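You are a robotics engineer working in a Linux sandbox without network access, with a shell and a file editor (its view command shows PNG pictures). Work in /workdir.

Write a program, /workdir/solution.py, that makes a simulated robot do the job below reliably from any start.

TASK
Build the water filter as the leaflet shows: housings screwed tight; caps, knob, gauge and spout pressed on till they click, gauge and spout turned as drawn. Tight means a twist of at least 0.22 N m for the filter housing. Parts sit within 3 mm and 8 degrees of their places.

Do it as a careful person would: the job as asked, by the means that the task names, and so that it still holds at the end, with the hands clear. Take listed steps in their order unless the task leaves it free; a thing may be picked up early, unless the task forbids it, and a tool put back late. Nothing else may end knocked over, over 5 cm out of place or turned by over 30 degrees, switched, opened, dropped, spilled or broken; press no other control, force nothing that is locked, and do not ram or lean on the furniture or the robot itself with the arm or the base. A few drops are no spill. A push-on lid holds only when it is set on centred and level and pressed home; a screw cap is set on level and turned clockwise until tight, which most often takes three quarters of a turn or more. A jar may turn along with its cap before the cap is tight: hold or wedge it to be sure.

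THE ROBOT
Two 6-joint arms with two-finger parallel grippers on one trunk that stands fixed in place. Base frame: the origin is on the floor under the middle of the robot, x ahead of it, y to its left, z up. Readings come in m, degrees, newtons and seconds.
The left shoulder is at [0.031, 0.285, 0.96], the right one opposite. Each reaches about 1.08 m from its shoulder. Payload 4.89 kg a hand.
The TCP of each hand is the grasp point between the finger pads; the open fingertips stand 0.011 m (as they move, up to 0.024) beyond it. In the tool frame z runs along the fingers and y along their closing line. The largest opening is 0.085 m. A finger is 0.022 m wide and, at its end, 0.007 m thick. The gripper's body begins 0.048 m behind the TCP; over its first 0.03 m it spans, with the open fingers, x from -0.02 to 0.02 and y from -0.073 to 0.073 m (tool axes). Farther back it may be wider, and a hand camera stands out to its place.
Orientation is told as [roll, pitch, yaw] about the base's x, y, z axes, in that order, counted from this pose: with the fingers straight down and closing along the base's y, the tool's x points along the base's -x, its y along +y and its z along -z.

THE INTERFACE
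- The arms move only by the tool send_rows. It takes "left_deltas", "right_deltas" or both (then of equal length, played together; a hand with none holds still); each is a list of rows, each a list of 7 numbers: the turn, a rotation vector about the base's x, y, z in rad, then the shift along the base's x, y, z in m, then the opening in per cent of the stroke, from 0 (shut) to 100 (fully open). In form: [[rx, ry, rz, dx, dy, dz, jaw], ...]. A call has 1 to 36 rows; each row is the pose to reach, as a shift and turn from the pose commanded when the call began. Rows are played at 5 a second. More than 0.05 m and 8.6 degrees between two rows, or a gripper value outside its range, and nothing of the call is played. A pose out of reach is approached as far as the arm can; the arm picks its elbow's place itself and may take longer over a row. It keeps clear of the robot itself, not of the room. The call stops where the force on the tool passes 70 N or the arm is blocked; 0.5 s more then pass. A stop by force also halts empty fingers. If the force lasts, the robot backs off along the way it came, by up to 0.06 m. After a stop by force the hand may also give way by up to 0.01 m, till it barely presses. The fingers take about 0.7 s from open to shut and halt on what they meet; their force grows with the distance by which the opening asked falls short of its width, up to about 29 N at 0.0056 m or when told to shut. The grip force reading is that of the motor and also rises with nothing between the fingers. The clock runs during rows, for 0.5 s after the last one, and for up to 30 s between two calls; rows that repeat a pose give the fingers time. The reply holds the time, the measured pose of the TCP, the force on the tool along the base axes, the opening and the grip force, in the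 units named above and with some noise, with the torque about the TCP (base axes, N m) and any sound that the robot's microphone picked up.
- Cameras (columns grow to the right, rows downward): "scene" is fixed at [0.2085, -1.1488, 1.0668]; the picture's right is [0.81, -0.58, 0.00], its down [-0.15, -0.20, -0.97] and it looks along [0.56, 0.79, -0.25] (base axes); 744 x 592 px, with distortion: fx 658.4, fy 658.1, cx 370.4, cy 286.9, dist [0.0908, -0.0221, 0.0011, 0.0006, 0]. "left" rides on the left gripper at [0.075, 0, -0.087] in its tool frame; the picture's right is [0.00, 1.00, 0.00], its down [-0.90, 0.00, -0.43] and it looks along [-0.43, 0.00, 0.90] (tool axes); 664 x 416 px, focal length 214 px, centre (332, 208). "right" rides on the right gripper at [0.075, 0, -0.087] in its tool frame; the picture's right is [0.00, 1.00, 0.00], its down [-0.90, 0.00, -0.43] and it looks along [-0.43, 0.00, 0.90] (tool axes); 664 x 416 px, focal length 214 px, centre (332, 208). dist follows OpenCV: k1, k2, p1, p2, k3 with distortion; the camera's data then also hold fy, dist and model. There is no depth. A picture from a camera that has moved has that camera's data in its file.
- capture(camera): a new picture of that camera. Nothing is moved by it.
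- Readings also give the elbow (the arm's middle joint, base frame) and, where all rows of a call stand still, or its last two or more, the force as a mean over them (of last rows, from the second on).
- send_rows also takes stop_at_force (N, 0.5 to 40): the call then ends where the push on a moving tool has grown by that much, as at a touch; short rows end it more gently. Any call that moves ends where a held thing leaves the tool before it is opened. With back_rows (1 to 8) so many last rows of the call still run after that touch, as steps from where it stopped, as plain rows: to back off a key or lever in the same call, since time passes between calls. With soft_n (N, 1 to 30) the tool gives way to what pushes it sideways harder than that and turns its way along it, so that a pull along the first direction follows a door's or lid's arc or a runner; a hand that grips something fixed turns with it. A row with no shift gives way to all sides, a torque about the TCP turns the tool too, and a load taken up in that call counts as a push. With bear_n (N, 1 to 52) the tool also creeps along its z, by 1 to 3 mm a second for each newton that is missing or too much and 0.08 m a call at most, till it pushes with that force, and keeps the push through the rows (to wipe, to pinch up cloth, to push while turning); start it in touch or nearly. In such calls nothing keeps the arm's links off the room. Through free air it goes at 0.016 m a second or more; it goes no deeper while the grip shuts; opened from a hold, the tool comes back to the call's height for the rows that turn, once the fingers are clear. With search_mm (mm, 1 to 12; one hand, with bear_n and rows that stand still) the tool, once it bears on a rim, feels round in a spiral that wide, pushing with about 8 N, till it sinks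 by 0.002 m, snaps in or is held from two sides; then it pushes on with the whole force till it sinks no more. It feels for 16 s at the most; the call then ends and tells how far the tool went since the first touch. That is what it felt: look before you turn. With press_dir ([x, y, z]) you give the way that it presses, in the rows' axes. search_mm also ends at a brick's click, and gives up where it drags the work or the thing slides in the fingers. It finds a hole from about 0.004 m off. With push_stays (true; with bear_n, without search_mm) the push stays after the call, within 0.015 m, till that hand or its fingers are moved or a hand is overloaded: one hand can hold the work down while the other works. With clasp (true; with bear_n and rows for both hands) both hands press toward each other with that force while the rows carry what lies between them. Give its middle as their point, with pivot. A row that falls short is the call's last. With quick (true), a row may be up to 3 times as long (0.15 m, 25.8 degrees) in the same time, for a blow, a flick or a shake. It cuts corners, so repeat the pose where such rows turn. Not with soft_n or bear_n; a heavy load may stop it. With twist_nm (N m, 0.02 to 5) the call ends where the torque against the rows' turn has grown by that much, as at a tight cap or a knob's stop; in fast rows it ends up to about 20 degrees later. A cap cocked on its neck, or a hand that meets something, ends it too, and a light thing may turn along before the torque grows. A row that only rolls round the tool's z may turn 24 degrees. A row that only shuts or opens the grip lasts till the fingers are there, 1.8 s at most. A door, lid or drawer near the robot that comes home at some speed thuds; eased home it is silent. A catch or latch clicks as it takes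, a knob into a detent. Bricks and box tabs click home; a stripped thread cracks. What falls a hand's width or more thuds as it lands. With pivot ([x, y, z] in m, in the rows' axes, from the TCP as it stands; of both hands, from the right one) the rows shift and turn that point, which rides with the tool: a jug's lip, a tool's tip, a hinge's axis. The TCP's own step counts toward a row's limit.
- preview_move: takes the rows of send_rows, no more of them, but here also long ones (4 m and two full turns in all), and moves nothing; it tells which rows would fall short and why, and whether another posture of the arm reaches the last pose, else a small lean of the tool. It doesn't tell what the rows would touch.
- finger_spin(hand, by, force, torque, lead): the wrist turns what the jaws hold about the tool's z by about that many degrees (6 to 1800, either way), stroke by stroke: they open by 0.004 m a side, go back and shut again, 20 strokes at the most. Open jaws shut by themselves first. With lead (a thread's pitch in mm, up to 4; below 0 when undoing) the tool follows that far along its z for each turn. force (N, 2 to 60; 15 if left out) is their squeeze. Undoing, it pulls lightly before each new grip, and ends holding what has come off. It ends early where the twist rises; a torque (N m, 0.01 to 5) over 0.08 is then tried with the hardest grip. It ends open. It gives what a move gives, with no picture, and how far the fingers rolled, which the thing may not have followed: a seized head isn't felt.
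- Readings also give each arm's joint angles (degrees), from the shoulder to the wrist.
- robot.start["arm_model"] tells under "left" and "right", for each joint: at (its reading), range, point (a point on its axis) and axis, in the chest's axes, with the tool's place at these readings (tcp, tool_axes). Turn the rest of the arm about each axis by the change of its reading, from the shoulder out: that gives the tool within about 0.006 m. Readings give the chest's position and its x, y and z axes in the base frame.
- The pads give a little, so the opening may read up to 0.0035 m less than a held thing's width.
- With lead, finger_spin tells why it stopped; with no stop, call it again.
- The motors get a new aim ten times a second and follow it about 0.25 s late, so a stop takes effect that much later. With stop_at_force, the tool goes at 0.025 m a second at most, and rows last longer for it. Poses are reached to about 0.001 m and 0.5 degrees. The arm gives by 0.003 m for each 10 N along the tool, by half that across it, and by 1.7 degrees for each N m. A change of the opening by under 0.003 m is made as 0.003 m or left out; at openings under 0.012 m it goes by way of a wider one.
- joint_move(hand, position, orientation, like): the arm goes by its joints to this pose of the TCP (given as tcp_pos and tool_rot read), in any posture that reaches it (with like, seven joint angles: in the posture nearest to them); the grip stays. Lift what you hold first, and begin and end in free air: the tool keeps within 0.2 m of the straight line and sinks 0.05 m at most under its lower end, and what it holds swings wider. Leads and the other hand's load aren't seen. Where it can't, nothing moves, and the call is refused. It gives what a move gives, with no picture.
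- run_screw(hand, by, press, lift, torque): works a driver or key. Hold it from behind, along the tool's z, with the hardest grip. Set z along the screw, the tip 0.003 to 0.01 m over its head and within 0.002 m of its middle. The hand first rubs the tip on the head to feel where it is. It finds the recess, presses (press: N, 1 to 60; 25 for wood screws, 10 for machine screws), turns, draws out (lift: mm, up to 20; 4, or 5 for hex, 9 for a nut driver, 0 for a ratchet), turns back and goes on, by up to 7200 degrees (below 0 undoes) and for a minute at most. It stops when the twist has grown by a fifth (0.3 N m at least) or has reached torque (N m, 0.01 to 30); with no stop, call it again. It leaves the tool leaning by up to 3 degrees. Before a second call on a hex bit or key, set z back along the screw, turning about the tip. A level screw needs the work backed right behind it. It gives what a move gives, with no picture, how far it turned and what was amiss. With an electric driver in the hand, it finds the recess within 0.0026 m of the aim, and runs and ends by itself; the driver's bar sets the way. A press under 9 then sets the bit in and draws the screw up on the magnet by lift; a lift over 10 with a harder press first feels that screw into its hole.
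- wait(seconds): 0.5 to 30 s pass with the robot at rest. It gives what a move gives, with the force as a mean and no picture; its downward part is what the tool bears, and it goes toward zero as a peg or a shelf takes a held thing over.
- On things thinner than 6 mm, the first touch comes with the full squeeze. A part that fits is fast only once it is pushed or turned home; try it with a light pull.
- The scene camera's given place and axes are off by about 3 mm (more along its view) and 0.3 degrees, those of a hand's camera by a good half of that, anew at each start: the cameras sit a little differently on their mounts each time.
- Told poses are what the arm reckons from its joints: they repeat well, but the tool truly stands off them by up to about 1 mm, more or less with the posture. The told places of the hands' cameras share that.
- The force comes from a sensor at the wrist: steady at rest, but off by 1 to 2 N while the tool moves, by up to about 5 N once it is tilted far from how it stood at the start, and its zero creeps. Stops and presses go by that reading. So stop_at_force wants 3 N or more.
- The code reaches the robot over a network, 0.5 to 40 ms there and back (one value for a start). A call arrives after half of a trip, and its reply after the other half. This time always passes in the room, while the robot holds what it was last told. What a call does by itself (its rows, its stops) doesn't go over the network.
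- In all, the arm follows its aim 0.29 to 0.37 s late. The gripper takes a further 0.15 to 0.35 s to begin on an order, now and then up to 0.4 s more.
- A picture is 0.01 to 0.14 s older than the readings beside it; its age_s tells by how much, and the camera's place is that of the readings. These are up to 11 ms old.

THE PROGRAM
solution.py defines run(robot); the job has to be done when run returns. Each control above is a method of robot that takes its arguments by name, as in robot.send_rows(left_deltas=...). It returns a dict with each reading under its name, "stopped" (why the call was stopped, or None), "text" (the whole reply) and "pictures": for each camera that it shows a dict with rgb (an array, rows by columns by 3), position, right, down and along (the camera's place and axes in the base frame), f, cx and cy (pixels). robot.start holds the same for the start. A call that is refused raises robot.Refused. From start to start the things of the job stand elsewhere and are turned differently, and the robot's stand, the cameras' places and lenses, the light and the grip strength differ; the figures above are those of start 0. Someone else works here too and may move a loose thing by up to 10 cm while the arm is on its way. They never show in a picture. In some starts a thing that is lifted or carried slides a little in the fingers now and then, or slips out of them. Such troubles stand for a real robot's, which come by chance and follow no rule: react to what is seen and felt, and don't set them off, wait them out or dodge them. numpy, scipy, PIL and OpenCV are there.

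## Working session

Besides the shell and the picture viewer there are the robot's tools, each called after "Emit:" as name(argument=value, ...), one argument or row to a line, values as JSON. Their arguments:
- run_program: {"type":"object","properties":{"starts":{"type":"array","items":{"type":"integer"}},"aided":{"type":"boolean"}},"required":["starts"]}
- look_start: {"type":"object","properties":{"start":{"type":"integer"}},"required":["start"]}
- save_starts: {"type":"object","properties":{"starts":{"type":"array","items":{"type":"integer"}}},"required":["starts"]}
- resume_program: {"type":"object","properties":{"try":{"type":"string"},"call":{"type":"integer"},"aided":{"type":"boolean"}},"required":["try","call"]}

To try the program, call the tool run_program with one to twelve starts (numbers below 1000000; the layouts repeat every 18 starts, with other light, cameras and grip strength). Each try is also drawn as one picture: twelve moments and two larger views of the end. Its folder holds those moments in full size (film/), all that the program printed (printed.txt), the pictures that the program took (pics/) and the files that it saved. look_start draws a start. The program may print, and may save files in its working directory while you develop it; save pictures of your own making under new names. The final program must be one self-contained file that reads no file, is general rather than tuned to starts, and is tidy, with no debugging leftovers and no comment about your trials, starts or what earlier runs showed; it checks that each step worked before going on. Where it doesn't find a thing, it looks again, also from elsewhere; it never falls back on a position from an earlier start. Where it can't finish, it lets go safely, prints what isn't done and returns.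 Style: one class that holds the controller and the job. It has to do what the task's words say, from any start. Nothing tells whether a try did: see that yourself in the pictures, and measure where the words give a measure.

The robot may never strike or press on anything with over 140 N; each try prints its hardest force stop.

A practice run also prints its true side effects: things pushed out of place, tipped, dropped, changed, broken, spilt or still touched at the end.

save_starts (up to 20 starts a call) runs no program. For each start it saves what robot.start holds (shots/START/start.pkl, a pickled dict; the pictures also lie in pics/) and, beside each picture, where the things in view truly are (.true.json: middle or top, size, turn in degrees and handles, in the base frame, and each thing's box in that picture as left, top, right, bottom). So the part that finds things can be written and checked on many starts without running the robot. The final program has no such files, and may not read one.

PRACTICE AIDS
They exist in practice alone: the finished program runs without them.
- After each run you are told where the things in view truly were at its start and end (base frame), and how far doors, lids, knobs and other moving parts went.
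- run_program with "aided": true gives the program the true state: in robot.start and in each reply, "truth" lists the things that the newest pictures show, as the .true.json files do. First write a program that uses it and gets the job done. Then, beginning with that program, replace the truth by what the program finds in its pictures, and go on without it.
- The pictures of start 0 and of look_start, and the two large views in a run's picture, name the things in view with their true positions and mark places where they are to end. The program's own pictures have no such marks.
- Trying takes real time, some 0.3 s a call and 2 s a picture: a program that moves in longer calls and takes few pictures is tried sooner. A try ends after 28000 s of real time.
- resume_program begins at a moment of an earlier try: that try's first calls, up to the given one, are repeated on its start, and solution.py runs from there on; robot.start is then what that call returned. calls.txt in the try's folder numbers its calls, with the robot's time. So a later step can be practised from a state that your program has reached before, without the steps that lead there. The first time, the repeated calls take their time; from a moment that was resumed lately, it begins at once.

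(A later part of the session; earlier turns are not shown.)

Emit:
run_program(
  starts=[0,1,2,3,5,7,9,11,13,15,16,17],
  aided=true,
)

```text
start 0: the program crashed; ended at 2 s after 2 calls; force stops 0; side effects: none; picture: runs/016_start0/film.png
truly, at the start (base frame, m): water filter base middle [0.767, -0.091, 0.736], turned -93.0 degrees; seal ring middle [0.681, -0.522, 0.728], turned 5.0 degrees; sediment cartridge middle [0.695, 0.246, 0.764], turned -179.0 degrees; centring ring middle [0.626, 0.331, 0.724], turned -179.0 degrees; seal ring middle [0.674, -0.436, 0.728], turned 5.0 degrees; carbon cartridge middle [0.697, 0.16, 0.764], turned -179.0 degrees; centring ring middle [0.627, 0.245, 0.724], turned -179.0 degrees; seal ring middle [0.667, -0.35, 0.728], turned 5.0 degrees; mineral cartridge middle [0.694, 0.332, 0.764], turned -179.0 degrees; centring ring middle [0.629, 0.159, 0.724], turned -179.0 degrees; drip tray middle [0.818, -0.434, 0.73], turned 5.0 degrees; drip grid middle [0.732, -0.636, 0.727], turned -147.0 degrees; filter housing middle [0.774, 0.333, 0.771], turned -179.0 degrees; drain cap middle [0.746, -0.435, 0.727], turned 5.0 degrees; filter housing middle [0.775, 0.247, 0.771], turned -179.0 degrees; drain cap middle [0.647, -0.594, 0.719], turned -175.0 degrees
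truly, at the end (base frame, m): water filter base middle [0.767, -0.091, 0.736], turned -93.0 degrees; seal ring middle [0.681, -0.522, 0.728], turned 5.0 degrees; sediment cartridge middle [0.695, 0.246, 0.764], turned -179.0 degrees; centring ring middle [0.626, 0.331, 0.724], turned -179.0 degrees; seal ring middle [0.674, -0.436, 0.728], turned 5.0 degrees; carbon cartridge middle [0.697, 0.16, 0.764], turned -179.0 degrees; centring ring middle [0.627, 0.245, 0.724], turned -179.0 degrees; seal ring middle [0.667, -0.35, 0.728], turned 5.0 degrees; mineral cartridge middle [0.694, 0.332, 0.764], turned -179.0 degrees; centring ring middle [0.629, 0.159, 0.724], turned -179.0 degrees; drip tray middle [0.818, -0.434, 0.73], turned 5.0 degrees; drip grid middle [0.732, -0.636, 0.727], turned -147.0 degrees; filter housing middle [0.774, 0.333, 0.771], turned -179.0 degrees; drain cap middle [0.746, -0.435, 0.727], turned 5.0 degrees; filter housing middle [0.775, 0.247, 0.771], turned -179.0 degrees; drain cap middle [0.647, -0.594, 0.719], turned -175.0 degrees
Traceback (most recent call last):
  File "solution.py", line 1265, in run
    FilterBuilder(robot).build()
    ~~~~~~~~~~~~~~~~~~~~~~~~~~^^
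  File "solution.py", line 606, in build
    self.get_bearings()
    ~~~~~~~~~~~~~~~~~^^
  File "solution.py", line 981, in get_bearings
    views = self.look_round(yaw)
  File "solution.py", line 975, in look_round
    views.append(self.look())
                 ~~~~~~~~~^^
  File "solution.py", line 953, in look
    view = make_view(self.reply['pictures'][self.hand], self.tool(), self.reading('gripper_width'))
                                                        ~~~~~~~~~^^
  File "solution.py", line 1172, in tool
    return tool_pose(self.reading('tcp_pos'), *self.reading('tool_rot'))
                     ~~~~~~~~~~~~^^^^^^^^^^^
  File "solution.py", line 1169, in reading
    return self.reply[f'{self.hand}_{name}']
           ~~~~~~~~~~^^^^^^^^^^^^^^^^^^^^^^^
KeyError: 'left_tcp_pos'

start 1: the program crashed; ended at 2 s after 2 calls; force stops 0; side effects: none; picture: runs/016_start1/film.png
truly, at the start (base frame, m): water filter base middle [0.689, -0.156, 0.736], turned -92.0 degrees; seal ring middle [0.608, -0.576, 0.728], turned 0.0 degrees; sediment cartridge middle [0.653, 0.18, 0.764], turned -177.0 degrees; centring ring middle [0.58, 0.262, 0.724], turned -177.0 degrees; seal ring middle [0.608, -0.49, 0.728], turned 0.0 degrees; carbon cartridge middle [0.657, 0.094, 0.764], turned -177.0 degrees; centring ring middle [0.585, 0.177, 0.724], turned -177.0 degrees; seal ring middle [0.608, -0.404, 0.728], turned 0.0 degrees; mineral cartridge middle [0.648, 0.266, 0.764], turned -177.0 degrees; centring ring middle [0.589, 0.091, 0.724], turned -177.0 degrees; drip tray middle [0.752, -0.5, 0.73], turned 0.0 degrees; drip grid middle [0.77, -0.663, 0.727], turned -108.0 degrees; filter housing middle [0.728, 0.27, 0.771], turned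 -177.0 degrees; drain cap middle [0.68, -0.495, 0.727], turned 0.0 degrees; filter housing middle [0.732, 0.184, 0.771], turned -177.0 degrees; drain cap middle [0.688, -0.656, 0.719], turned 21.0 degrees
truly, at the end (base frame, m): water filter base middle [0.689, -0.156, 0.736], turned -92.0 degrees; seal ring middle [0.608, -0.576, 0.728], turned 0.0 degrees; sediment cartridge middle [0.653, 0.18, 0.764], turned -177.0 degrees; centring ring middle [0.58, 0.262, 0.724], turned -177.0 degrees; seal ring middle [0.608, -0.49, 0.728], turned 0.0 degrees; carbon cartridge middle [0.657, 0.094, 0.764], turned -177.0 degrees; centring ring middle [0.585, 0.177, 0.724], turned -177.0 degrees; seal ring middle [0.608, -0.404, 0.728], turned 0.0 degrees; mineral cartridge middle [0.648, 0.266, 0.764], turned -177.0 degrees; centring ring middle [0.589, 0.091, 0.724], turned -177.0 degrees; drip tray middle [0.752, -0.5, 0.73], turned 0.0 degrees; drip grid middle [0.77, -0.663, 0.727], turned -108.0 degrees; filter housing middle [0.728, 0.27, 0.771], turned -177.0 degrees; drain cap middle [0.68, -0.495, 0.727], turned 0.0 degrees; filter housing middle [0.732, 0.184, 0.771], turned -177.0 degrees; drain cap middle [0.688, -0.656, 0.719], turned 21.0 degrees
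Traceback (most recent call last):
  File "solution.py", line 1265, in run
    FilterBuilder(robot).build()
    ~~~~~~~~~~~~~~~~~~~~~~~~~~^^
  File "solution.py", line 606, in build
    self.get_bearings()
    ~~~~~~~~~~~~~~~~~^^
  File "solution.py", line 981, in get_bearings
    views = self.look_round(yaw)
  File "solution.py", line 975, in look_round
    views.append(self.look())
                 ~~~~~~~~~^^
  File "solution.py", line 953, in look
    view = make_view(self.reply['pictures'][self.hand], self.tool(), self.reading('gripper_width'))
                                                        ~~~~~~~~~^^
  File "solution.py", line 1172, in tool
    return tool_pose(self.reading('tcp_pos'), *self.reading('tool_rot'))
                     ~~~~~~~~~~~~^^^^^^^^^^^
  File "solution.py", line 1169, in reading
    return self.reply[f'{self.hand}_{name}']
           ~~~~~~~~~~^^^^^^^^^^^^^^^^^^^^^^^
KeyError: 'left_tcp_pos'

start 2: the program crashed; ended at 2 s after 2 calls; force stops 0; side effects: none; picture: runs/016_start2/film.png
truly, at the start (base frame, m): water filter base middle [0.864, -0.106, 0.736], turned -92.0 degrees; seal ring middle [0.758, -0.526, 0.728], turned 0.0 degrees; sediment cartridge middle [0.815, 0.257, 0.764], turned 179.0 degrees; centring ring middle [0.748, 0.344, 0.724], turned 179.0 degrees; seal ring middle [0.758, -0.44, 0.728], turned 0.0 degrees; carbon cartridge middle [0.814, 0.171, 0.764], turned 179.0 degrees; centring ring middle [0.747, 0.258, 0.724], turned 179.0 degrees; seal ring middle [0.758, -0.354, 0.728], turned 0.0 degrees; mineral cartridge middle [0.816, 0.343, 0.764], turned 179.0 degrees; centring ring middle [0.746, 0.172, 0.724], turned 179.0 degrees; drip tray middle [0.902, -0.45, 0.73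], turned 0.0 degrees; drip grid middle [0.847, -0.564, 0.736], turned -94.0 degrees; filter housing middle [0.896, 0.342, 0.771], turned 179.0 degrees; drain cap middle [0.83, -0.445, 0.727], turned 0.0 degrees; filter housing middle [0.895, 0.256, 0.771], turned 179.0 degrees; drain cap middle [0.791, -0.628, 0.719], turned 172.0 degrees
truly, at the end (base frame, m): water filter base middle [0.864, -0.106, 0.736], turned -92.0 degrees; seal ring middle [0.758, -0.526, 0.728], turned 0.0 degrees; sediment cartridge middle [0.815, 0.257, 0.764], turned 179.0 degrees; centring ring middle [0.748, 0.344, 0.724], turned 179.0 degrees; seal ring middle [0.758, -0.44, 0.728], turned 0.0 degrees; carbon cartridge middle [0.814, 0.171, 0.764], turned 179.0 degrees; centring ring middle [0.747, 0.258, 0.724], turned 179.0 degrees; seal ring middle [0.758, -0.354, 0.728], turned 0.0 degrees; mineral cartridge middle [0.816, 0.343, 0.764], turned 179.0 degrees; centring ring middle [0.746, 0.172, 0.724], turned 179.0 degrees; drip tray middle [0.902, -0.45, 0.73], turned 0.0 degrees; drip grid middle [0.847, -0.564, 0.736], turned -94.0 degrees; filter housing middle [0.896, 0.342, 0.771], turned 179.0 degrees; drain cap middle [0.83, -0.445, 0.727], turned 0.0 degrees; filter housing middle [0.895, 0.256, 0.771], turned 179.0 degrees; drain cap middle [0.791, -0.628, 0.719], turned 172.0 degrees
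Traceback (most recent call last):
  File "solution.py", line 1265, in run
    FilterBuilder(robot).build()
    ~~~~~~~~~~~~~~~~~~~~~~~~~~^^
  File "solution.py", line 606, in build
    self.get_bearings()
    ~~~~~~~~~~~~~~~~~^^
  File "solution.py", line 981, in get_bearings
    views = self.look_round(yaw)
  File "solution.py", line 975, in look_round
    views.append(self.look())
                 ~~~~~~~~~^^
  File "solution.py", line 953, in look
    view = make_view(self.reply['pictures'][self.hand], self.tool(), self.reading('gripper_width'))
                                                        ~~~~~~~~~^^
  File "solution.py", line 1172, in tool
    return tool_pose(self.reading('tcp_pos'), *self.reading('tool_rot'))
                     ~~~~~~~~~~~~^^^^^^^^^^^
  File "solution.py", line 1169, in reading
    return self.reply[f'{self.hand}_{name}']
           ~~~~~~~~~~^^^^^^^^^^^^^^^^^^^^^^^
KeyError: 'left_tcp_pos'

start 3: the program crashed; ended at 2 s after 2 calls; force stops 0; side effects: none; picture: runs/016_start3/film.png
truly, at the start (base frame, m): water filter base middle [0.76, -0.05, 0.736], turned -90.0 degrees; seal ring middle [0.659, -0.47, 0.728], turned -2.0 degrees; sediment cartridge middle [0.697, 0.319, 0.764], turned 179.0 degrees; centring ring middle [0.63, 0.406, 0.724], turned 179.0 degrees; seal ring middle [0.663, -0.384, 0.728], turned -2.0 degrees; carbon cartridge middle [0.695, 0.233, 0.764], turned 179.0 degrees; centring ring middle [0.629, 0.32, 0.724], turned 179.0 degrees; seal ring middle [0.667, -0.298, 0.728], turned -2.0 degrees; mineral cartridge middle [0.698, 0.405, 0.764], turned 179.0 degrees; centring ring middle [0.627, 0.234, 0.724], turned 179.0 degrees; drip tray middle [0.806, -0.4, 0.73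], turned -2.0 degrees; drip grid middle [0.822, -0.508, 0.737], turned 26.0 degrees; filter housing middle [0.778, 0.403, 0.771], turned 179.0 degrees; drain cap middle [0.735, -0.392, 0.727], turned -2.0 degrees; filter housing middle [0.777, 0.317, 0.771], turned 179.0 degrees; drain cap middle [0.778, -0.615, 0.719], turned 73.0 degrees
truly, at the end (base frame, m): water filter base middle [0.76, -0.05, 0.736], turned -90.0 degrees; seal ring middle [0.659, -0.47, 0.728], turned -2.0 degrees; sediment cartridge middle [0.697, 0.319, 0.764], turned 179.0 degrees; centring ring middle [0.63, 0.406, 0.724], turned 179.0 degrees; seal ring middle [0.663, -0.384, 0.728], turned -2.0 degrees; carbon cartridge middle [0.695, 0.233, 0.764], turned 179.0 degrees; centring ring middle [0.629, 0.32, 0.724], turned 179.0 degrees; seal ring middle [0.667, -0.298, 0.728], turned -2.0 degrees; mineral cartridge middle [0.698, 0.405, 0.764], turned 179.0 degrees; centring ring middle [0.627, 0.234, 0.724], turned 179.0 degrees; drip tray middle [0.806, -0.4, 0.73], turned -2.0 degrees; drip grid middle [0.822, -0.508, 0.737], turned 26.0 degrees; filter housing middle [0.778, 0.403, 0.771], turned 179.0 degrees; drain cap middle [0.735, -0.392, 0.727], turned -2.0 degrees; filter housing middle [0.777, 0.317, 0.771], turned 179.0 degrees; drain cap middle [0.778, -0.615, 0.719], turned 73.0 degrees
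Traceback (most recent call last):
  File "solution.py", line 1265, in run
    FilterBuilder(robot).build()
    ~~~~~~~~~~~~~~~~~~~~~~~~~~^^
  File "solution.py", line 606, in build
    self.get_bearings()
    ~~~~~~~~~~~~~~~~~^^
  File "solution.py", line 981, in get_bearings
    views = self.look_round(yaw)
  File "solution.py", line 975, in look_round
    views.append(self.look())
                 ~~~~~~~~~^^
  File "solution.py", line 953, in look
    view = make_view(self.reply['pictures'][self.hand], self.tool(), self.reading('gripper_width'))
                                                        ~~~~~~~~~^^
  File "solution.py", line 1172, in tool
    return tool_pose(self.reading('tcp_pos'), *self.reading('tool_rot'))
                     ~~~~~~~~~~~~^^^^^^^^^^^
  File "solution.py", line 1169, in reading
    return self.reply[f'{self.hand}_{name}']
           ~~~~~~~~~~^^^^^^^^^^^^^^^^^^^^^^^
KeyError: 'left_tcp_pos'

start 5: the program crashed; ended at 2 s after 2 calls; force stops 0; side effects: none; picture: runs/016_start5/film.png
truly, at the start (base frame, m): water filter base middle [0.706, -0.098, 0.736], turned -86.0 degrees; seal ring middle [0.608, -0.526, 0.728], turned 0.0 degrees; sediment cartridge middle [0.668, 0.24, 0.764], turned 180.0 degrees; centring ring middle [0.6, 0.326, 0.724], turned 180.0 degrees; seal ring middle [0.608, -0.44, 0.728], turned 0.0 degrees; carbon cartridge middle [0.668, 0.154, 0.764], turned 180.0 degrees; centring ring middle [0.6, 0.24, 0.724], turned 180.0 degrees; seal ring middle [0.608, -0.354, 0.728], turned 0.0 degrees; mineral cartridge middle [0.668, 0.326, 0.764], turned 180.0 degrees; centring ring middle [0.6, 0.154, 0.724], turned 180.0 degrees; drip tray middle [0.752, -0.45, 0.73], turned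 0.0 degrees; drip grid middle [0.665, -0.594, 0.727], turned 92.0 degrees; filter housing middle [0.748, 0.326, 0.771], turned 180.0 degrees; drain cap middle [0.68, -0.445, 0.727], turned 0.0 degrees; filter housing middle [0.748, 0.24, 0.771], turned 180.0 degrees; drain cap middle [0.696, -0.507, 0.727], turned 71.0 degrees
truly, at the end (base frame, m): water filter base middle [0.706, -0.098, 0.736], turned -86.0 degrees; seal ring middle [0.608, -0.526, 0.728], turned 0.0 degrees; sediment cartridge middle [0.668, 0.24, 0.764], turned 180.0 degrees; centring ring middle [0.6, 0.326, 0.724], turned 180.0 degrees; seal ring middle [0.608, -0.44, 0.728], turned 0.0 degrees; carbon cartridge middle [0.668, 0.154, 0.764], turned 180.0 degrees; centring ring middle [0.6, 0.24, 0.724], turned 180.0 degrees; seal ring middle [0.608, -0.354, 0.728], turned 0.0 degrees; mineral cartridge middle [0.668, 0.326, 0.764], turned 180.0 degrees; centring ring middle [0.6, 0.154, 0.724], turned 180.0 degrees; drip tray middle [0.752, -0.45, 0.73], turned 0.0 degrees; drip grid middle [0.665, -0.594, 0.727], turned 92.0 degrees; filter housing middle [0.748, 0.326, 0.771], turned 180.0 degrees; drain cap middle [0.68, -0.445, 0.727], turned 0.0 degrees; filter housing middle [0.748, 0.24, 0.771], turned 180.0 degrees; drain cap middle [0.696, -0.507, 0.727], turned 71.0 degrees
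Traceback (most recent call last):
  File "solution.py", line 1265, in run
    FilterBuilder(robot).build()
    ~~~~~~~~~~~~~~~~~~~~~~~~~~^^
  File "solution.py", line 606, in build
    self.get_bearings()
    ~~~~~~~~~~~~~~~~~^^
  File "solution.py", line 981, in get_bearings
    views = self.look_round(yaw)
  File "solution.py", line 975, in look_round
    views.append(self.look())
                 ~~~~~~~~~^^
  File "solution.py", line 953, in look
    view = make_view(self.reply['pictures'][self.hand], self.tool(), self.reading('gripper_width'))
                                                        ~~~~~~~~~^^
  File "solution.py", line 1172, in tool
    return tool_pose(self.reading('tcp_pos'), *self.reading('tool_rot'))
                     ~~~~~~~~~~~~^^^^^^^^^^^
  File "solution.py", line 1169, in reading
    return self.reply[f'{self.hand}_{name}']
           ~~~~~~~~~~^^^^^^^^^^^^^^^^^^^^^^^
KeyError: 'left_tcp_pos'

start 7: the program crashed; ended at 2 s after 2 calls; force stops 0; side effects: none; picture: runs/016_start7/film.png
truly, at the start (base frame, m): water filter base middle [0.732, 0.053, 0.736], turned -93.0 degrees; seal ring middle [0.658, -0.376, 0.728], turned 0.0 degrees; sediment cartridge middle [0.706, 0.406, 0.764], turned -179.0 degrees; centring ring middle [0.637, 0.491, 0.724], turned -179.0 degrees; seal ring middle [0.658, -0.29, 0.728], turned 0.0 degrees; carbon cartridge middle [0.708, 0.32, 0.764], turned -179.0 degrees; centring ring middle [0.638, 0.405, 0.724], turned -179.0 degrees; seal ring middle [0.658, -0.204, 0.728], turned 0.0 degrees; mineral cartridge middle [0.705, 0.492, 0.764], turned -179.0 degrees; centring ring middle [0.64, 0.319, 0.724], turned -179.0 degrees; drip tray middle [0.802, -0.3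, 0.73], turned 0.0 degrees; drip grid middle [0.771, -0.41, 0.736], turned -1.0 degrees; filter housing middle [0.785, 0.494, 0.771], turned -179.0 degrees; drain cap middle [0.73, -0.295, 0.727], turned 0.0 degrees; filter housing middle [0.786, 0.408, 0.771], turned -179.0 degrees; drain cap middle [0.815, -0.486, 0.719], turned -6.0 degrees
truly, at the end (base frame, m): water filter base middle [0.732, 0.053, 0.736], turned -93.0 degrees; seal ring middle [0.658, -0.376, 0.728], turned 0.0 degrees; sediment cartridge middle [0.706, 0.406, 0.764], turned -179.0 degrees; centring ring middle [0.637, 0.491, 0.724], turned -179.0 degrees; seal ring middle [0.658, -0.29, 0.728], turned 0.0 degrees; carbon cartridge middle [0.708, 0.32, 0.764], turned -179.0 degrees; centring ring middle [0.638, 0.405, 0.724], turned -179.0 degrees; seal ring middle [0.658, -0.204, 0.728], turned 0.0 degrees; mineral cartridge middle [0.705, 0.492, 0.764], turned -179.0 degrees; centring ring middle [0.64, 0.319, 0.724], turned -179.0 degrees; drip tray middle [0.802, -0.3, 0.73], turned 0.0 degrees; drip grid middle [0.771, -0.41, 0.736], turned -1.0 degrees; filter housing middle [0.785, 0.494, 0.771], turned -179.0 degrees; drain cap middle [0.73, -0.295, 0.727], turned 0.0 degrees; filter housing middle [0.786, 0.408, 0.771], turned -179.0 degrees; drain cap middle [0.815, -0.486, 0.719], turned -6.0 degrees
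Traceback (most recent call last):
  File "solution.py", line 1265, in run
    FilterBuilder(robot).build()
    ~~~~~~~~~~~~~~~~~~~~~~~~~~^^
  File "solution.py", line 606, in build
    self.get_bearings()
    ~~~~~~~~~~~~~~~~~^^
  File "solution.py", line 981, in get_bearings
    views = self.look_round(yaw)
  File "solution.py", line 975, in look_round
    views.append(self.look())
                 ~~~~~~~~~^^
  File "solution.py", line 953, in look
    view = make_view(self.reply['pictures'][self.hand], self.tool(), self.reading('gripper_width'))
                                                        ~~~~~~~~~^^
  File "solution.py", line 1172, in tool
    return tool_pose(self.reading('tcp_pos'), *self.reading('tool_rot'))
                     ~~~~~~~~~~~~^^^^^^^^^^^
  File "solution.py", line 1169, in reading
    return self.reply[f'{self.hand}_{name}']
           ~~~~~~~~~~^^^^^^^^^^^^^^^^^^^^^^^
KeyError: 'left_tcp_pos'

start 9: the program crashed; ended at 2 s after 2 calls; force stops 0; side effects: none; picture: runs/016_start9/film.png
truly, at the start (base frame, m): water filter base middle [0.697, 0.004, 0.736], turned -88.0 degrees; seal ring middle [0.619, -0.413, 0.728], turned -1.0 degrees; sediment cartridge middle [0.659, 0.367, 0.764], turned -175.0 degrees; centring ring middle [0.583, 0.446, 0.724], turned -175.0 degrees; seal ring middle [0.621, -0.327, 0.728], turned -1.0 degrees; carbon cartridge middle [0.668, 0.282, 0.764], turned -175.0 degrees; centring ring middle [0.592, 0.361, 0.724], turned -175.0 degrees; seal ring middle [0.622, -0.241, 0.728], turned -1.0 degrees; mineral cartridge middle [0.651, 0.453, 0.764], turned -175.0 degrees; centring ring middle [0.6, 0.275, 0.724], turned -175.0 degrees; drip tray middle [0.764, -0.34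, 0.73], turned -1.0 degrees; drip grid middle [0.656, -0.52, 0.727], turned 105.0 degrees; filter housing middle [0.731, 0.46, 0.771], turned -175.0 degrees; drain cap middle [0.693, -0.334, 0.727], turned -1.0 degrees; filter housing middle [0.739, 0.375, 0.771], turned -175.0 degrees; drain cap middle [0.548, -0.463, 0.719], turned 1.0 degrees
truly, at the end (base frame, m): water filter base middle [0.697, 0.004, 0.736], turned -88.0 degrees; seal ring middle [0.619, -0.413, 0.728], turned -1.0 degrees; sediment cartridge middle [0.659, 0.367, 0.764], turned -175.0 degrees; centring ring middle [0.583, 0.446, 0.724], turned -175.0 degrees; seal ring middle [0.621, -0.327, 0.728], turned -1.0 degrees; carbon cartridge middle [0.668, 0.282, 0.764], turned -175.0 degrees; centring ring middle [0.592, 0.361, 0.724], turned -175.0 degrees; seal ring middle [0.622, -0.241, 0.728], turned -1.0 degrees; mineral cartridge middle [0.651, 0.453, 0.764], turned -175.0 degrees; centring ring middle [0.6, 0.275, 0.724], turned -175.0 degrees; drip tray middle [0.764, -0.34, 0.73], turned -1.0 degrees; drip grid middle [0.656, -0.52, 0.727], turned 105.0 degrees; filter housing middle [0.731, 0.46, 0.771], turned -175.0 degrees; drain cap middle [0.693, -0.334, 0.727], turned -1.0 degrees; filter housing middle [0.739, 0.375, 0.771], turned -175.0 degrees; drain cap middle [0.548, -0.463, 0.719], turned 1.0 degrees
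Traceback (most recent call last):
  File "solution.py", line 1265, in run
    FilterBuilder(robot).build()
    ~~~~~~~~~~~~~~~~~~~~~~~~~~^^
  File "solution.py", line 606, in build
    self.get_bearings()
    ~~~~~~~~~~~~~~~~~^^
  File "solution.py", line 981, in get_bearings
    views = self.look_round(yaw)
  File "solution.py", line 975, in look_round
    views.append(self.look())
                 ~~~~~~~~~^^
  File "solution.py", line 953, in look
    view = make_view(self.reply['pictures'][self.hand], self.tool(), self.reading('gripper_width'))
                                                        ~~~~~~~~~^^
  File "solution.py", line 1172, in tool
    return tool_pose(self.reading('tcp_pos'), *self.reading('tool_rot'))
                     ~~~~~~~~~~~~^^^^^^^^^^^
  File "solution.py", line 1169, in reading
    return self.reply[f'{self.hand}_{name}']
           ~~~~~~~~~~^^^^^^^^^^^^^^^^^^^^^^^
KeyError: 'left_tcp_pos'

start 11: the program crashed; ended at 2 s after 2 calls; force stops 0; side effects: none; picture: runs/016_start11/film.png
truly, at the start (base frame, m): water filter base middle [0.726, -0.155, 0.736], turned -85.0 degrees; seal ring middle [0.658, -0.576, 0.728], turned 0.0 degrees; sediment cartridge middle [0.714, 0.183, 0.764], turned 177.0 degrees; centring ring middle [0.651, 0.272, 0.724], turned 177.0 degrees; seal ring middle [0.658, -0.49, 0.728], turned 0.0 degrees; carbon cartridge middle [0.709, 0.097, 0.764], turned 177.0 degrees; centring ring middle [0.646, 0.187, 0.724], turned 177.0 degrees; seal ring middle [0.658, -0.404, 0.728], turned 0.0 degrees; mineral cartridge middle [0.719, 0.268, 0.764], turned 177.0 degrees; centring ring middle [0.641, 0.101, 0.724], turned 177.0 degrees; drip tray middle [0.802, -0.5,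 0.73], turned 0.0 degrees; drip grid middle [0.806, -0.704, 0.727], turned -109.0 degrees; filter housing middle [0.798, 0.264, 0.771], turned 177.0 degrees; drain cap middle [0.73, -0.495, 0.727], turned 0.0 degrees; filter housing middle [0.794, 0.178, 0.771], turned 177.0 degrees; drain cap middle [0.723, -0.677, 0.719], turned -138.0 degrees
truly, at the end (base frame, m): water filter base middle [0.726, -0.155, 0.736], turned -85.0 degrees; seal ring middle [0.658, -0.576, 0.728], turned 0.0 degrees; sediment cartridge middle [0.714, 0.183, 0.764], turned 177.0 degrees; centring ring middle [0.651, 0.272, 0.724], turned 177.0 degrees; seal ring middle [0.658, -0.49, 0.728], turned 0.0 degrees; carbon cartridge middle [0.709, 0.097, 0.764], turned 177.0 degrees; centring ring middle [0.646, 0.187, 0.724], turned 177.0 degrees; seal ring middle [0.658, -0.404, 0.728], turned 0.0 degrees; mineral cartridge middle [0.719, 0.268, 0.764], turned 177.0 degrees; centring ring middle [0.641, 0.101, 0.724], turned 177.0 degrees; drip tray middle [0.802, -0.5, 0.73], turned 0.0 degrees; drip grid middle [0.806, -0.704, 0.727], turned -109.0 degrees; filter housing middle [0.798, 0.264, 0.771], turned 177.0 degrees; drain cap middle [0.73, -0.495, 0.727], turned 0.0 degrees; filter housing middle [0.794, 0.178, 0.771], turned 177.0 degrees; drain cap middle [0.723, -0.677, 0.719], turned -138.0 degrees
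Traceback (most recent call last):
  File "solution.py", line 1265, in run
    FilterBuilder(robot).build()
    ~~~~~~~~~~~~~~~~~~~~~~~~~~^^
  File "solution.py", line 606, in build
    self.get_bearings()
    ~~~~~~~~~~~~~~~~~^^
  File "solution.py", line 981, in get_bearings
    views = self.look_round(yaw)
  File "solution.py", line 975, in look_round
    views.append(self.look())
                 ~~~~~~~~~^^
  File "solution.py", line 953, in look
    view = make_view(self.reply['pictures'][self.hand], self.tool(), self.reading('gripper_width'))
                                                        ~~~~~~~~~^^
  File "solution.py", line 1172, in tool
    return tool_pose(self.reading('tcp_pos'), *self.reading('tool_rot'))
                     ~~~~~~~~~~~~^^^^^^^^^^^
  File "solution.py", line 1169, in reading
    return self.reply[f'{self.hand}_{name}']
           ~~~~~~~~~~^^^^^^^^^^^^^^^^^^^^^^^
KeyError: 'left_tcp_pos'

start 13: the program crashed; ended at 2 s after 2 calls; force stops 0; side effects: none; picture: runs/016_start13/film.png
truly, at the start (base frame, m): water filter base middle [0.78, -0.114, 0.736], turned -89.0 degrees; seal ring middle [0.708, -0.526, 0.728], turned 0.0 degrees; sediment cartridge middle [0.752, 0.249, 0.764], turned 179.0 degrees; centring ring middle [0.686, 0.336, 0.724], turned 179.0 degrees; seal ring middle [0.708, -0.44, 0.728], turned 0.0 degrees; carbon cartridge middle [0.751, 0.163, 0.764], turned 179.0 degrees; centring ring middle [0.684, 0.25, 0.724], turned 179.0 degrees; seal ring middle [0.708, -0.354, 0.728], turned 0.0 degrees; mineral cartridge middle [0.754, 0.335, 0.764], turned 179.0 degrees; centring ring middle [0.683, 0.164, 0.724], turned 179.0 degrees; drip tray middle [0.852, -0.45, 0.73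], turned 0.0 degrees; drip grid middle [0.862, -0.64, 0.727], turned 151.0 degrees; filter housing middle [0.834, 0.333, 0.771], turned 179.0 degrees; drain cap middle [0.78, -0.445, 0.727], turned 0.0 degrees; filter housing middle [0.832, 0.247, 0.771], turned 179.0 degrees; drain cap middle [0.779, -0.633, 0.719], turned -82.0 degrees
truly, at the end (base frame, m): water filter base middle [0.78, -0.114, 0.736], turned -89.0 degrees; seal ring middle [0.708, -0.526, 0.728], turned 0.0 degrees; sediment cartridge middle [0.752, 0.249, 0.764], turned 179.0 degrees; centring ring middle [0.686, 0.336, 0.724], turned 179.0 degrees; seal ring middle [0.708, -0.44, 0.728], turned 0.0 degrees; carbon cartridge middle [0.751, 0.163, 0.764], turned 179.0 degrees; centring ring middle [0.684, 0.25, 0.724], turned 179.0 degrees; seal ring middle [0.708, -0.354, 0.728], turned 0.0 degrees; mineral cartridge middle [0.754, 0.335, 0.764], turned 179.0 degrees; centring ring middle [0.683, 0.164, 0.724], turned 179.0 degrees; drip tray middle [0.852, -0.45, 0.73], turned 0.0 degrees; drip grid middle [0.862, -0.64, 0.727], turned 151.0 degrees; filter housing middle [0.834, 0.333, 0.771], turned 179.0 degrees; drain cap middle [0.78, -0.445, 0.727], turned 0.0 degrees; filter housing middle [0.832, 0.247, 0.771], turned 179.0 degrees; drain cap middle [0.779, -0.633, 0.719], turned -82.0 degrees
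Traceback (most recent call last):
  File "solution.py", line 1265, in run
    FilterBuilder(robot).build()
    ~~~~~~~~~~~~~~~~~~~~~~~~~~^^
  File "solution.py", line 606, in build
    self.get_bearings()
    ~~~~~~~~~~~~~~~~~^^
  File "solution.py", line 981, in get_bearings
    views = self.look_round(yaw)
  File "solution.py", line 975, in look_round
    views.append(self.look())
                 ~~~~~~~~~^^
  File "solution.py", line 953, in look
    view = make_view(self.reply['pictures'][self.hand], self.tool(), self.reading('gripper_width'))
                                                        ~~~~~~~~~^^
  File "solution.py", line 1172, in tool
    return tool_pose(self.reading('tcp_pos'), *self.reading('tool_rot'))
                     ~~~~~~~~~~~~^^^^^^^^^^^
  File "solution.py", line 1169, in reading
    return self.reply[f'{self.hand}_{name}']
           ~~~~~~~~~~^^^^^^^^^^^^^^^^^^^^^^^
KeyError: 'left_tcp_pos'

start 15: the program crashed; ended at 1 s after 2 calls; force stops 0; side effects: none; picture: runs/016_start15/film.png
truly, at the start (base frame, m): water filter base middle [0.735, -0.157, 0.736], turned -89.0 degrees; seal ring middle [0.608, -0.576, 0.728], turned 0.0 degrees; sediment cartridge middle [0.668, 0.203, 0.764], turned 177.0 degrees; centring ring middle [0.604, 0.293, 0.724], turned 177.0 degrees; seal ring middle [0.608, -0.49, 0.728], turned 0.0 degrees; carbon cartridge middle [0.663, 0.117, 0.764], turned 177.0 degrees; centring ring middle [0.6, 0.207, 0.724], turned 177.0 degrees; seal ring middle [0.608, -0.404, 0.728], turned 0.0 degrees; mineral cartridge middle [0.672, 0.289, 0.764], turned 177.0 degrees; centring ring middle [0.595, 0.121, 0.724], turned 177.0 degrees; drip tray middle [0.752, -0.5, 0.73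], turned 0.0 degrees; drip grid middle [0.679, -0.551, 0.736], turned -89.0 degrees; filter housing middle [0.752, 0.285, 0.771], turned 177.0 degrees; drain cap middle [0.68, -0.495, 0.727], turned 0.0 degrees; filter housing middle [0.748, 0.199, 0.771], turned 177.0 degrees; drain cap middle [0.679, -0.659, 0.718], turned 31.0 degrees
truly, at the end (base frame, m): water filter base middle [0.735, -0.157, 0.736], turned -89.0 degrees; seal ring middle [0.608, -0.576, 0.728], turned 0.0 degrees; sediment cartridge middle [0.668, 0.203, 0.764], turned 177.0 degrees; centring ring middle [0.604, 0.293, 0.724], turned 177.0 degrees; seal ring middle [0.608, -0.49, 0.728], turned 0.0 degrees; carbon cartridge middle [0.663, 0.117, 0.764], turned 177.0 degrees; centring ring middle [0.6, 0.207, 0.724], turned 177.0 degrees; seal ring middle [0.608, -0.404, 0.728], turned 0.0 degrees; mineral cartridge middle [0.672, 0.289, 0.764], turned 177.0 degrees; centring ring middle [0.595, 0.121, 0.724], turned 177.0 degrees; drip tray middle [0.752, -0.5, 0.73], turned 0.0 degrees; drip grid middle [0.679, -0.551, 0.736], turned -89.0 degrees; filter housing middle [0.752, 0.285, 0.771], turned 177.0 degrees; drain cap middle [0.68, -0.495, 0.727], turned 0.0 degrees; filter housing middle [0.748, 0.199, 0.771], turned 177.0 degrees; drain cap middle [0.679, -0.659, 0.718], turned 31.0 degrees
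Traceback (most recent call last):
  File "solution.py", line 1265, in run
    FilterBuilder(robot).build()
    ~~~~~~~~~~~~~~~~~~~~~~~~~~^^
  File "solution.py", line 606, in build
    self.get_bearings()
    ~~~~~~~~~~~~~~~~~^^
  File "solution.py", line 981, in get_bearings
    views = self.look_round(yaw)
  File "solution.py", line 975, in look_round
    views.append(self.look())
                 ~~~~~~~~~^^
  File "solution.py", line 953, in look
    view = make_view(self.reply['pictures'][self.hand], self.tool(), self.reading('gripper_width'))
                                                        ~~~~~~~~~^^
  File "solution.py", line 1172, in tool
    return tool_pose(self.reading('tcp_pos'), *self.reading('tool_rot'))
                     ~~~~~~~~~~~~^^^^^^^^^^^
  File "solution.py", line 1169, in reading
    return self.reply[f'{self.hand}_{name}']
           ~~~~~~~~~~^^^^^^^^^^^^^^^^^^^^^^^
KeyError: 'left_tcp_pos'

start 16: the program crashed; ended at 2 s after 2 calls; force stops 0; side effects: none; picture: runs/016_start16/film.png
truly, at the start (base frame, m): water filter base middle [0.812, -0.109, 0.736], turned -87.0 degrees; seal ring middle [0.708, -0.526, 0.728], turned 0.0 degrees; sediment cartridge middle [0.758, 0.242, 0.764], turned 176.0 degrees; centring ring middle [0.697, 0.333, 0.724], turned 176.0 degrees; seal ring middle [0.708, -0.44, 0.728], turned 0.0 degrees; carbon cartridge middle [0.752, 0.156, 0.764], turned 176.0 degrees; centring ring middle [0.69, 0.247, 0.724], turned 176.0 degrees; seal ring middle [0.708, -0.354, 0.728], turned 0.0 degrees; mineral cartridge middle [0.764, 0.328, 0.764], turned 176.0 degrees; centring ring middle [0.684, 0.161, 0.724], turned 176.0 degrees; drip tray middle [0.852, -0.45,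 0.73], turned 0.0 degrees; drip grid middle [0.75, -0.616, 0.727], turned 44.0 degrees; filter housing middle [0.844, 0.322, 0.771], turned 176.0 degrees; drain cap middle [0.78, -0.445, 0.727], turned 0.0 degrees; filter housing middle [0.838, 0.236, 0.771], turned 176.0 degrees; drain cap middle [0.859, -0.619, 0.719], turned 12.0 degrees
truly, at the end (base frame, m): water filter base middle [0.812, -0.109, 0.736], turned -87.0 degrees; seal ring middle [0.708, -0.526, 0.728], turned 0.0 degrees; sediment cartridge middle [0.758, 0.242, 0.764], turned 176.0 degrees; centring ring middle [0.697, 0.333, 0.724], turned 176.0 degrees; seal ring middle [0.708, -0.44, 0.728], turned 0.0 degrees; carbon cartridge middle [0.752, 0.156, 0.764], turned 176.0 degrees; centring ring middle [0.69, 0.247, 0.724], turned 176.0 degrees; seal ring middle [0.708, -0.354, 0.728], turned 0.0 degrees; mineral cartridge middle [0.764, 0.328, 0.764], turned 176.0 degrees; centring ring middle [0.684, 0.161, 0.724], turned 176.0 degrees; drip tray middle [0.852, -0.45, 0.73], turned 0.0 degrees; drip grid middle [0.75, -0.616, 0.727], turned 44.0 degrees; filter housing middle [0.844, 0.322, 0.771], turned 176.0 degrees; drain cap middle [0.78, -0.445, 0.727], turned 0.0 degrees; filter housing middle [0.838, 0.236, 0.771], turned 176.0 degrees; drain cap middle [0.859, -0.619, 0.719], turned 12.0 degrees
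Traceback (most recent call last):
  File "solution.py", line 1265, in run
    FilterBuilder(robot).build()
    ~~~~~~~~~~~~~~~~~~~~~~~~~~^^
  File "solution.py", line 606, in build
    self.get_bearings()
    ~~~~~~~~~~~~~~~~~^^
  File "solution.py", line 981, in get_bearings
    views = self.look_round(yaw)
  File "solution.py", line 975, in look_round
    views.append(self.look())
                 ~~~~~~~~~^^
  File "solution.py", line 953, in look
    view = make_view(self.reply['pictures'][self.hand], self.tool(), self.reading('gripper_width'))
                                                        ~~~~~~~~~^^
  File "solution.py", line 1172, in tool
    return tool_pose(self.reading('tcp_pos'), *self.reading('tool_rot'))
                     ~~~~~~~~~~~~^^^^^^^^^^^
  File "solution.py", line 1169, in reading
    return self.reply[f'{self.hand}_{name}']
           ~~~~~~~~~~^^^^^^^^^^^^^^^^^^^^^^^
KeyError: 'left_tcp_pos'

start 17: the program crashed; ended at 2 s after 2 calls; force stops 0; side effects: none; picture: runs/016_start17/film.png
truly, at the start (base frame, m): water filter base middle [0.701, -0.012, 0.736], turned -91.0 degrees; seal ring middle [0.628, -0.432, 0.728], turned -1.0 degrees; sediment cartridge middle [0.649, 0.356, 0.764], turned -178.0 degrees; centring ring middle [0.578, 0.44, 0.724], turned -178.0 degrees; seal ring middle [0.629, -0.346, 0.728], turned -1.0 degrees; carbon cartridge middle [0.651, 0.27, 0.764], turned -178.0 degrees; centring ring middle [0.581, 0.354, 0.724], turned -178.0 degrees; seal ring middle [0.63, -0.26, 0.728], turned -1.0 degrees; mineral cartridge middle [0.646, 0.442, 0.764], turned -178.0 degrees; centring ring middle [0.583, 0.268, 0.724], turned -178.0 degrees; drip tray middle [0.773,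 -0.358, 0.73], turned -1.0 degrees; drip grid middle [0.759, -0.5, 0.732], turned -12.0 degrees; filter housing middle [0.726, 0.444, 0.771], turned -178.0 degrees; drain cap middle [0.701, -0.352, 0.727], turned -1.0 degrees; filter housing middle [0.729, 0.358, 0.771], turned -178.0 degrees; drain cap middle [0.546, -0.37, 0.719], turned 149.0 degrees
truly, at the end (base frame, m): water filter base middle [0.701, -0.012, 0.736], turned -91.0 degrees; seal ring middle [0.628, -0.432, 0.728], turned -1.0 degrees; sediment cartridge middle [0.649, 0.356, 0.764], turned -178.0 degrees; centring ring middle [0.578, 0.44, 0.724], turned -178.0 degrees; seal ring middle [0.629, -0.346, 0.728], turned -1.0 degrees; carbon cartridge middle [0.651, 0.27, 0.764], turned -178.0 degrees; centring ring middle [0.581, 0.354, 0.724], turned -178.0 degrees; seal ring middle [0.63, -0.26, 0.728], turned -1.0 degrees; mineral cartridge middle [0.646, 0.442, 0.764], turned -178.0 degrees; centring ring middle [0.583, 0.268, 0.724], turned -178.0 degrees; drip tray middle [0.773, -0.358, 0.73], turned -1.0 degrees; drip grid middle [0.759, -0.5, 0.732], turned -12.0 degrees; filter housing middle [0.726, 0.444, 0.771], turned -178.0 degrees; drain cap middle [0.701, -0.352, 0.727], turned -1.0 degrees; filter housing middle [0.729, 0.358, 0.771], turned -178.0 degrees; drain cap middle [0.546, -0.37, 0.719], turned 149.0 degrees
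Traceback (most recent call last):
  File "solution.py", line 1265, in run
    FilterBuilder(robot).build()
    ~~~~~~~~~~~~~~~~~~~~~~~~~~^^
  File "solution.py", line 606, in build
    self.get_bearings()
    ~~~~~~~~~~~~~~~~~^^
  File "solution.py", line 981, in get_bearings
    views = self.look_round(yaw)
  File "solution.py", line 975, in look_round
    views.append(self.look())
                 ~~~~~~~~~^^
  File "solution.py", line 953, in look
    view = make_view(self.reply['pictures'][self.hand], self.tool(), self.reading('gripper_width'))
                                                        ~~~~~~~~~^^
  File "solution.py", line 1172, in tool
    return tool_pose(self.reading('tcp_pos'), *self.reading('tool_rot'))
                     ~~~~~~~~~~~~^^^^^^^^^^^
  File "solution.py", line 1169, in reading
    return self.reply[f'{self.hand}_{name}']
           ~~~~~~~~~~^^^^^^^^^^^^^^^^^^^^^^^
KeyError: 'left_tcp_pos'
```

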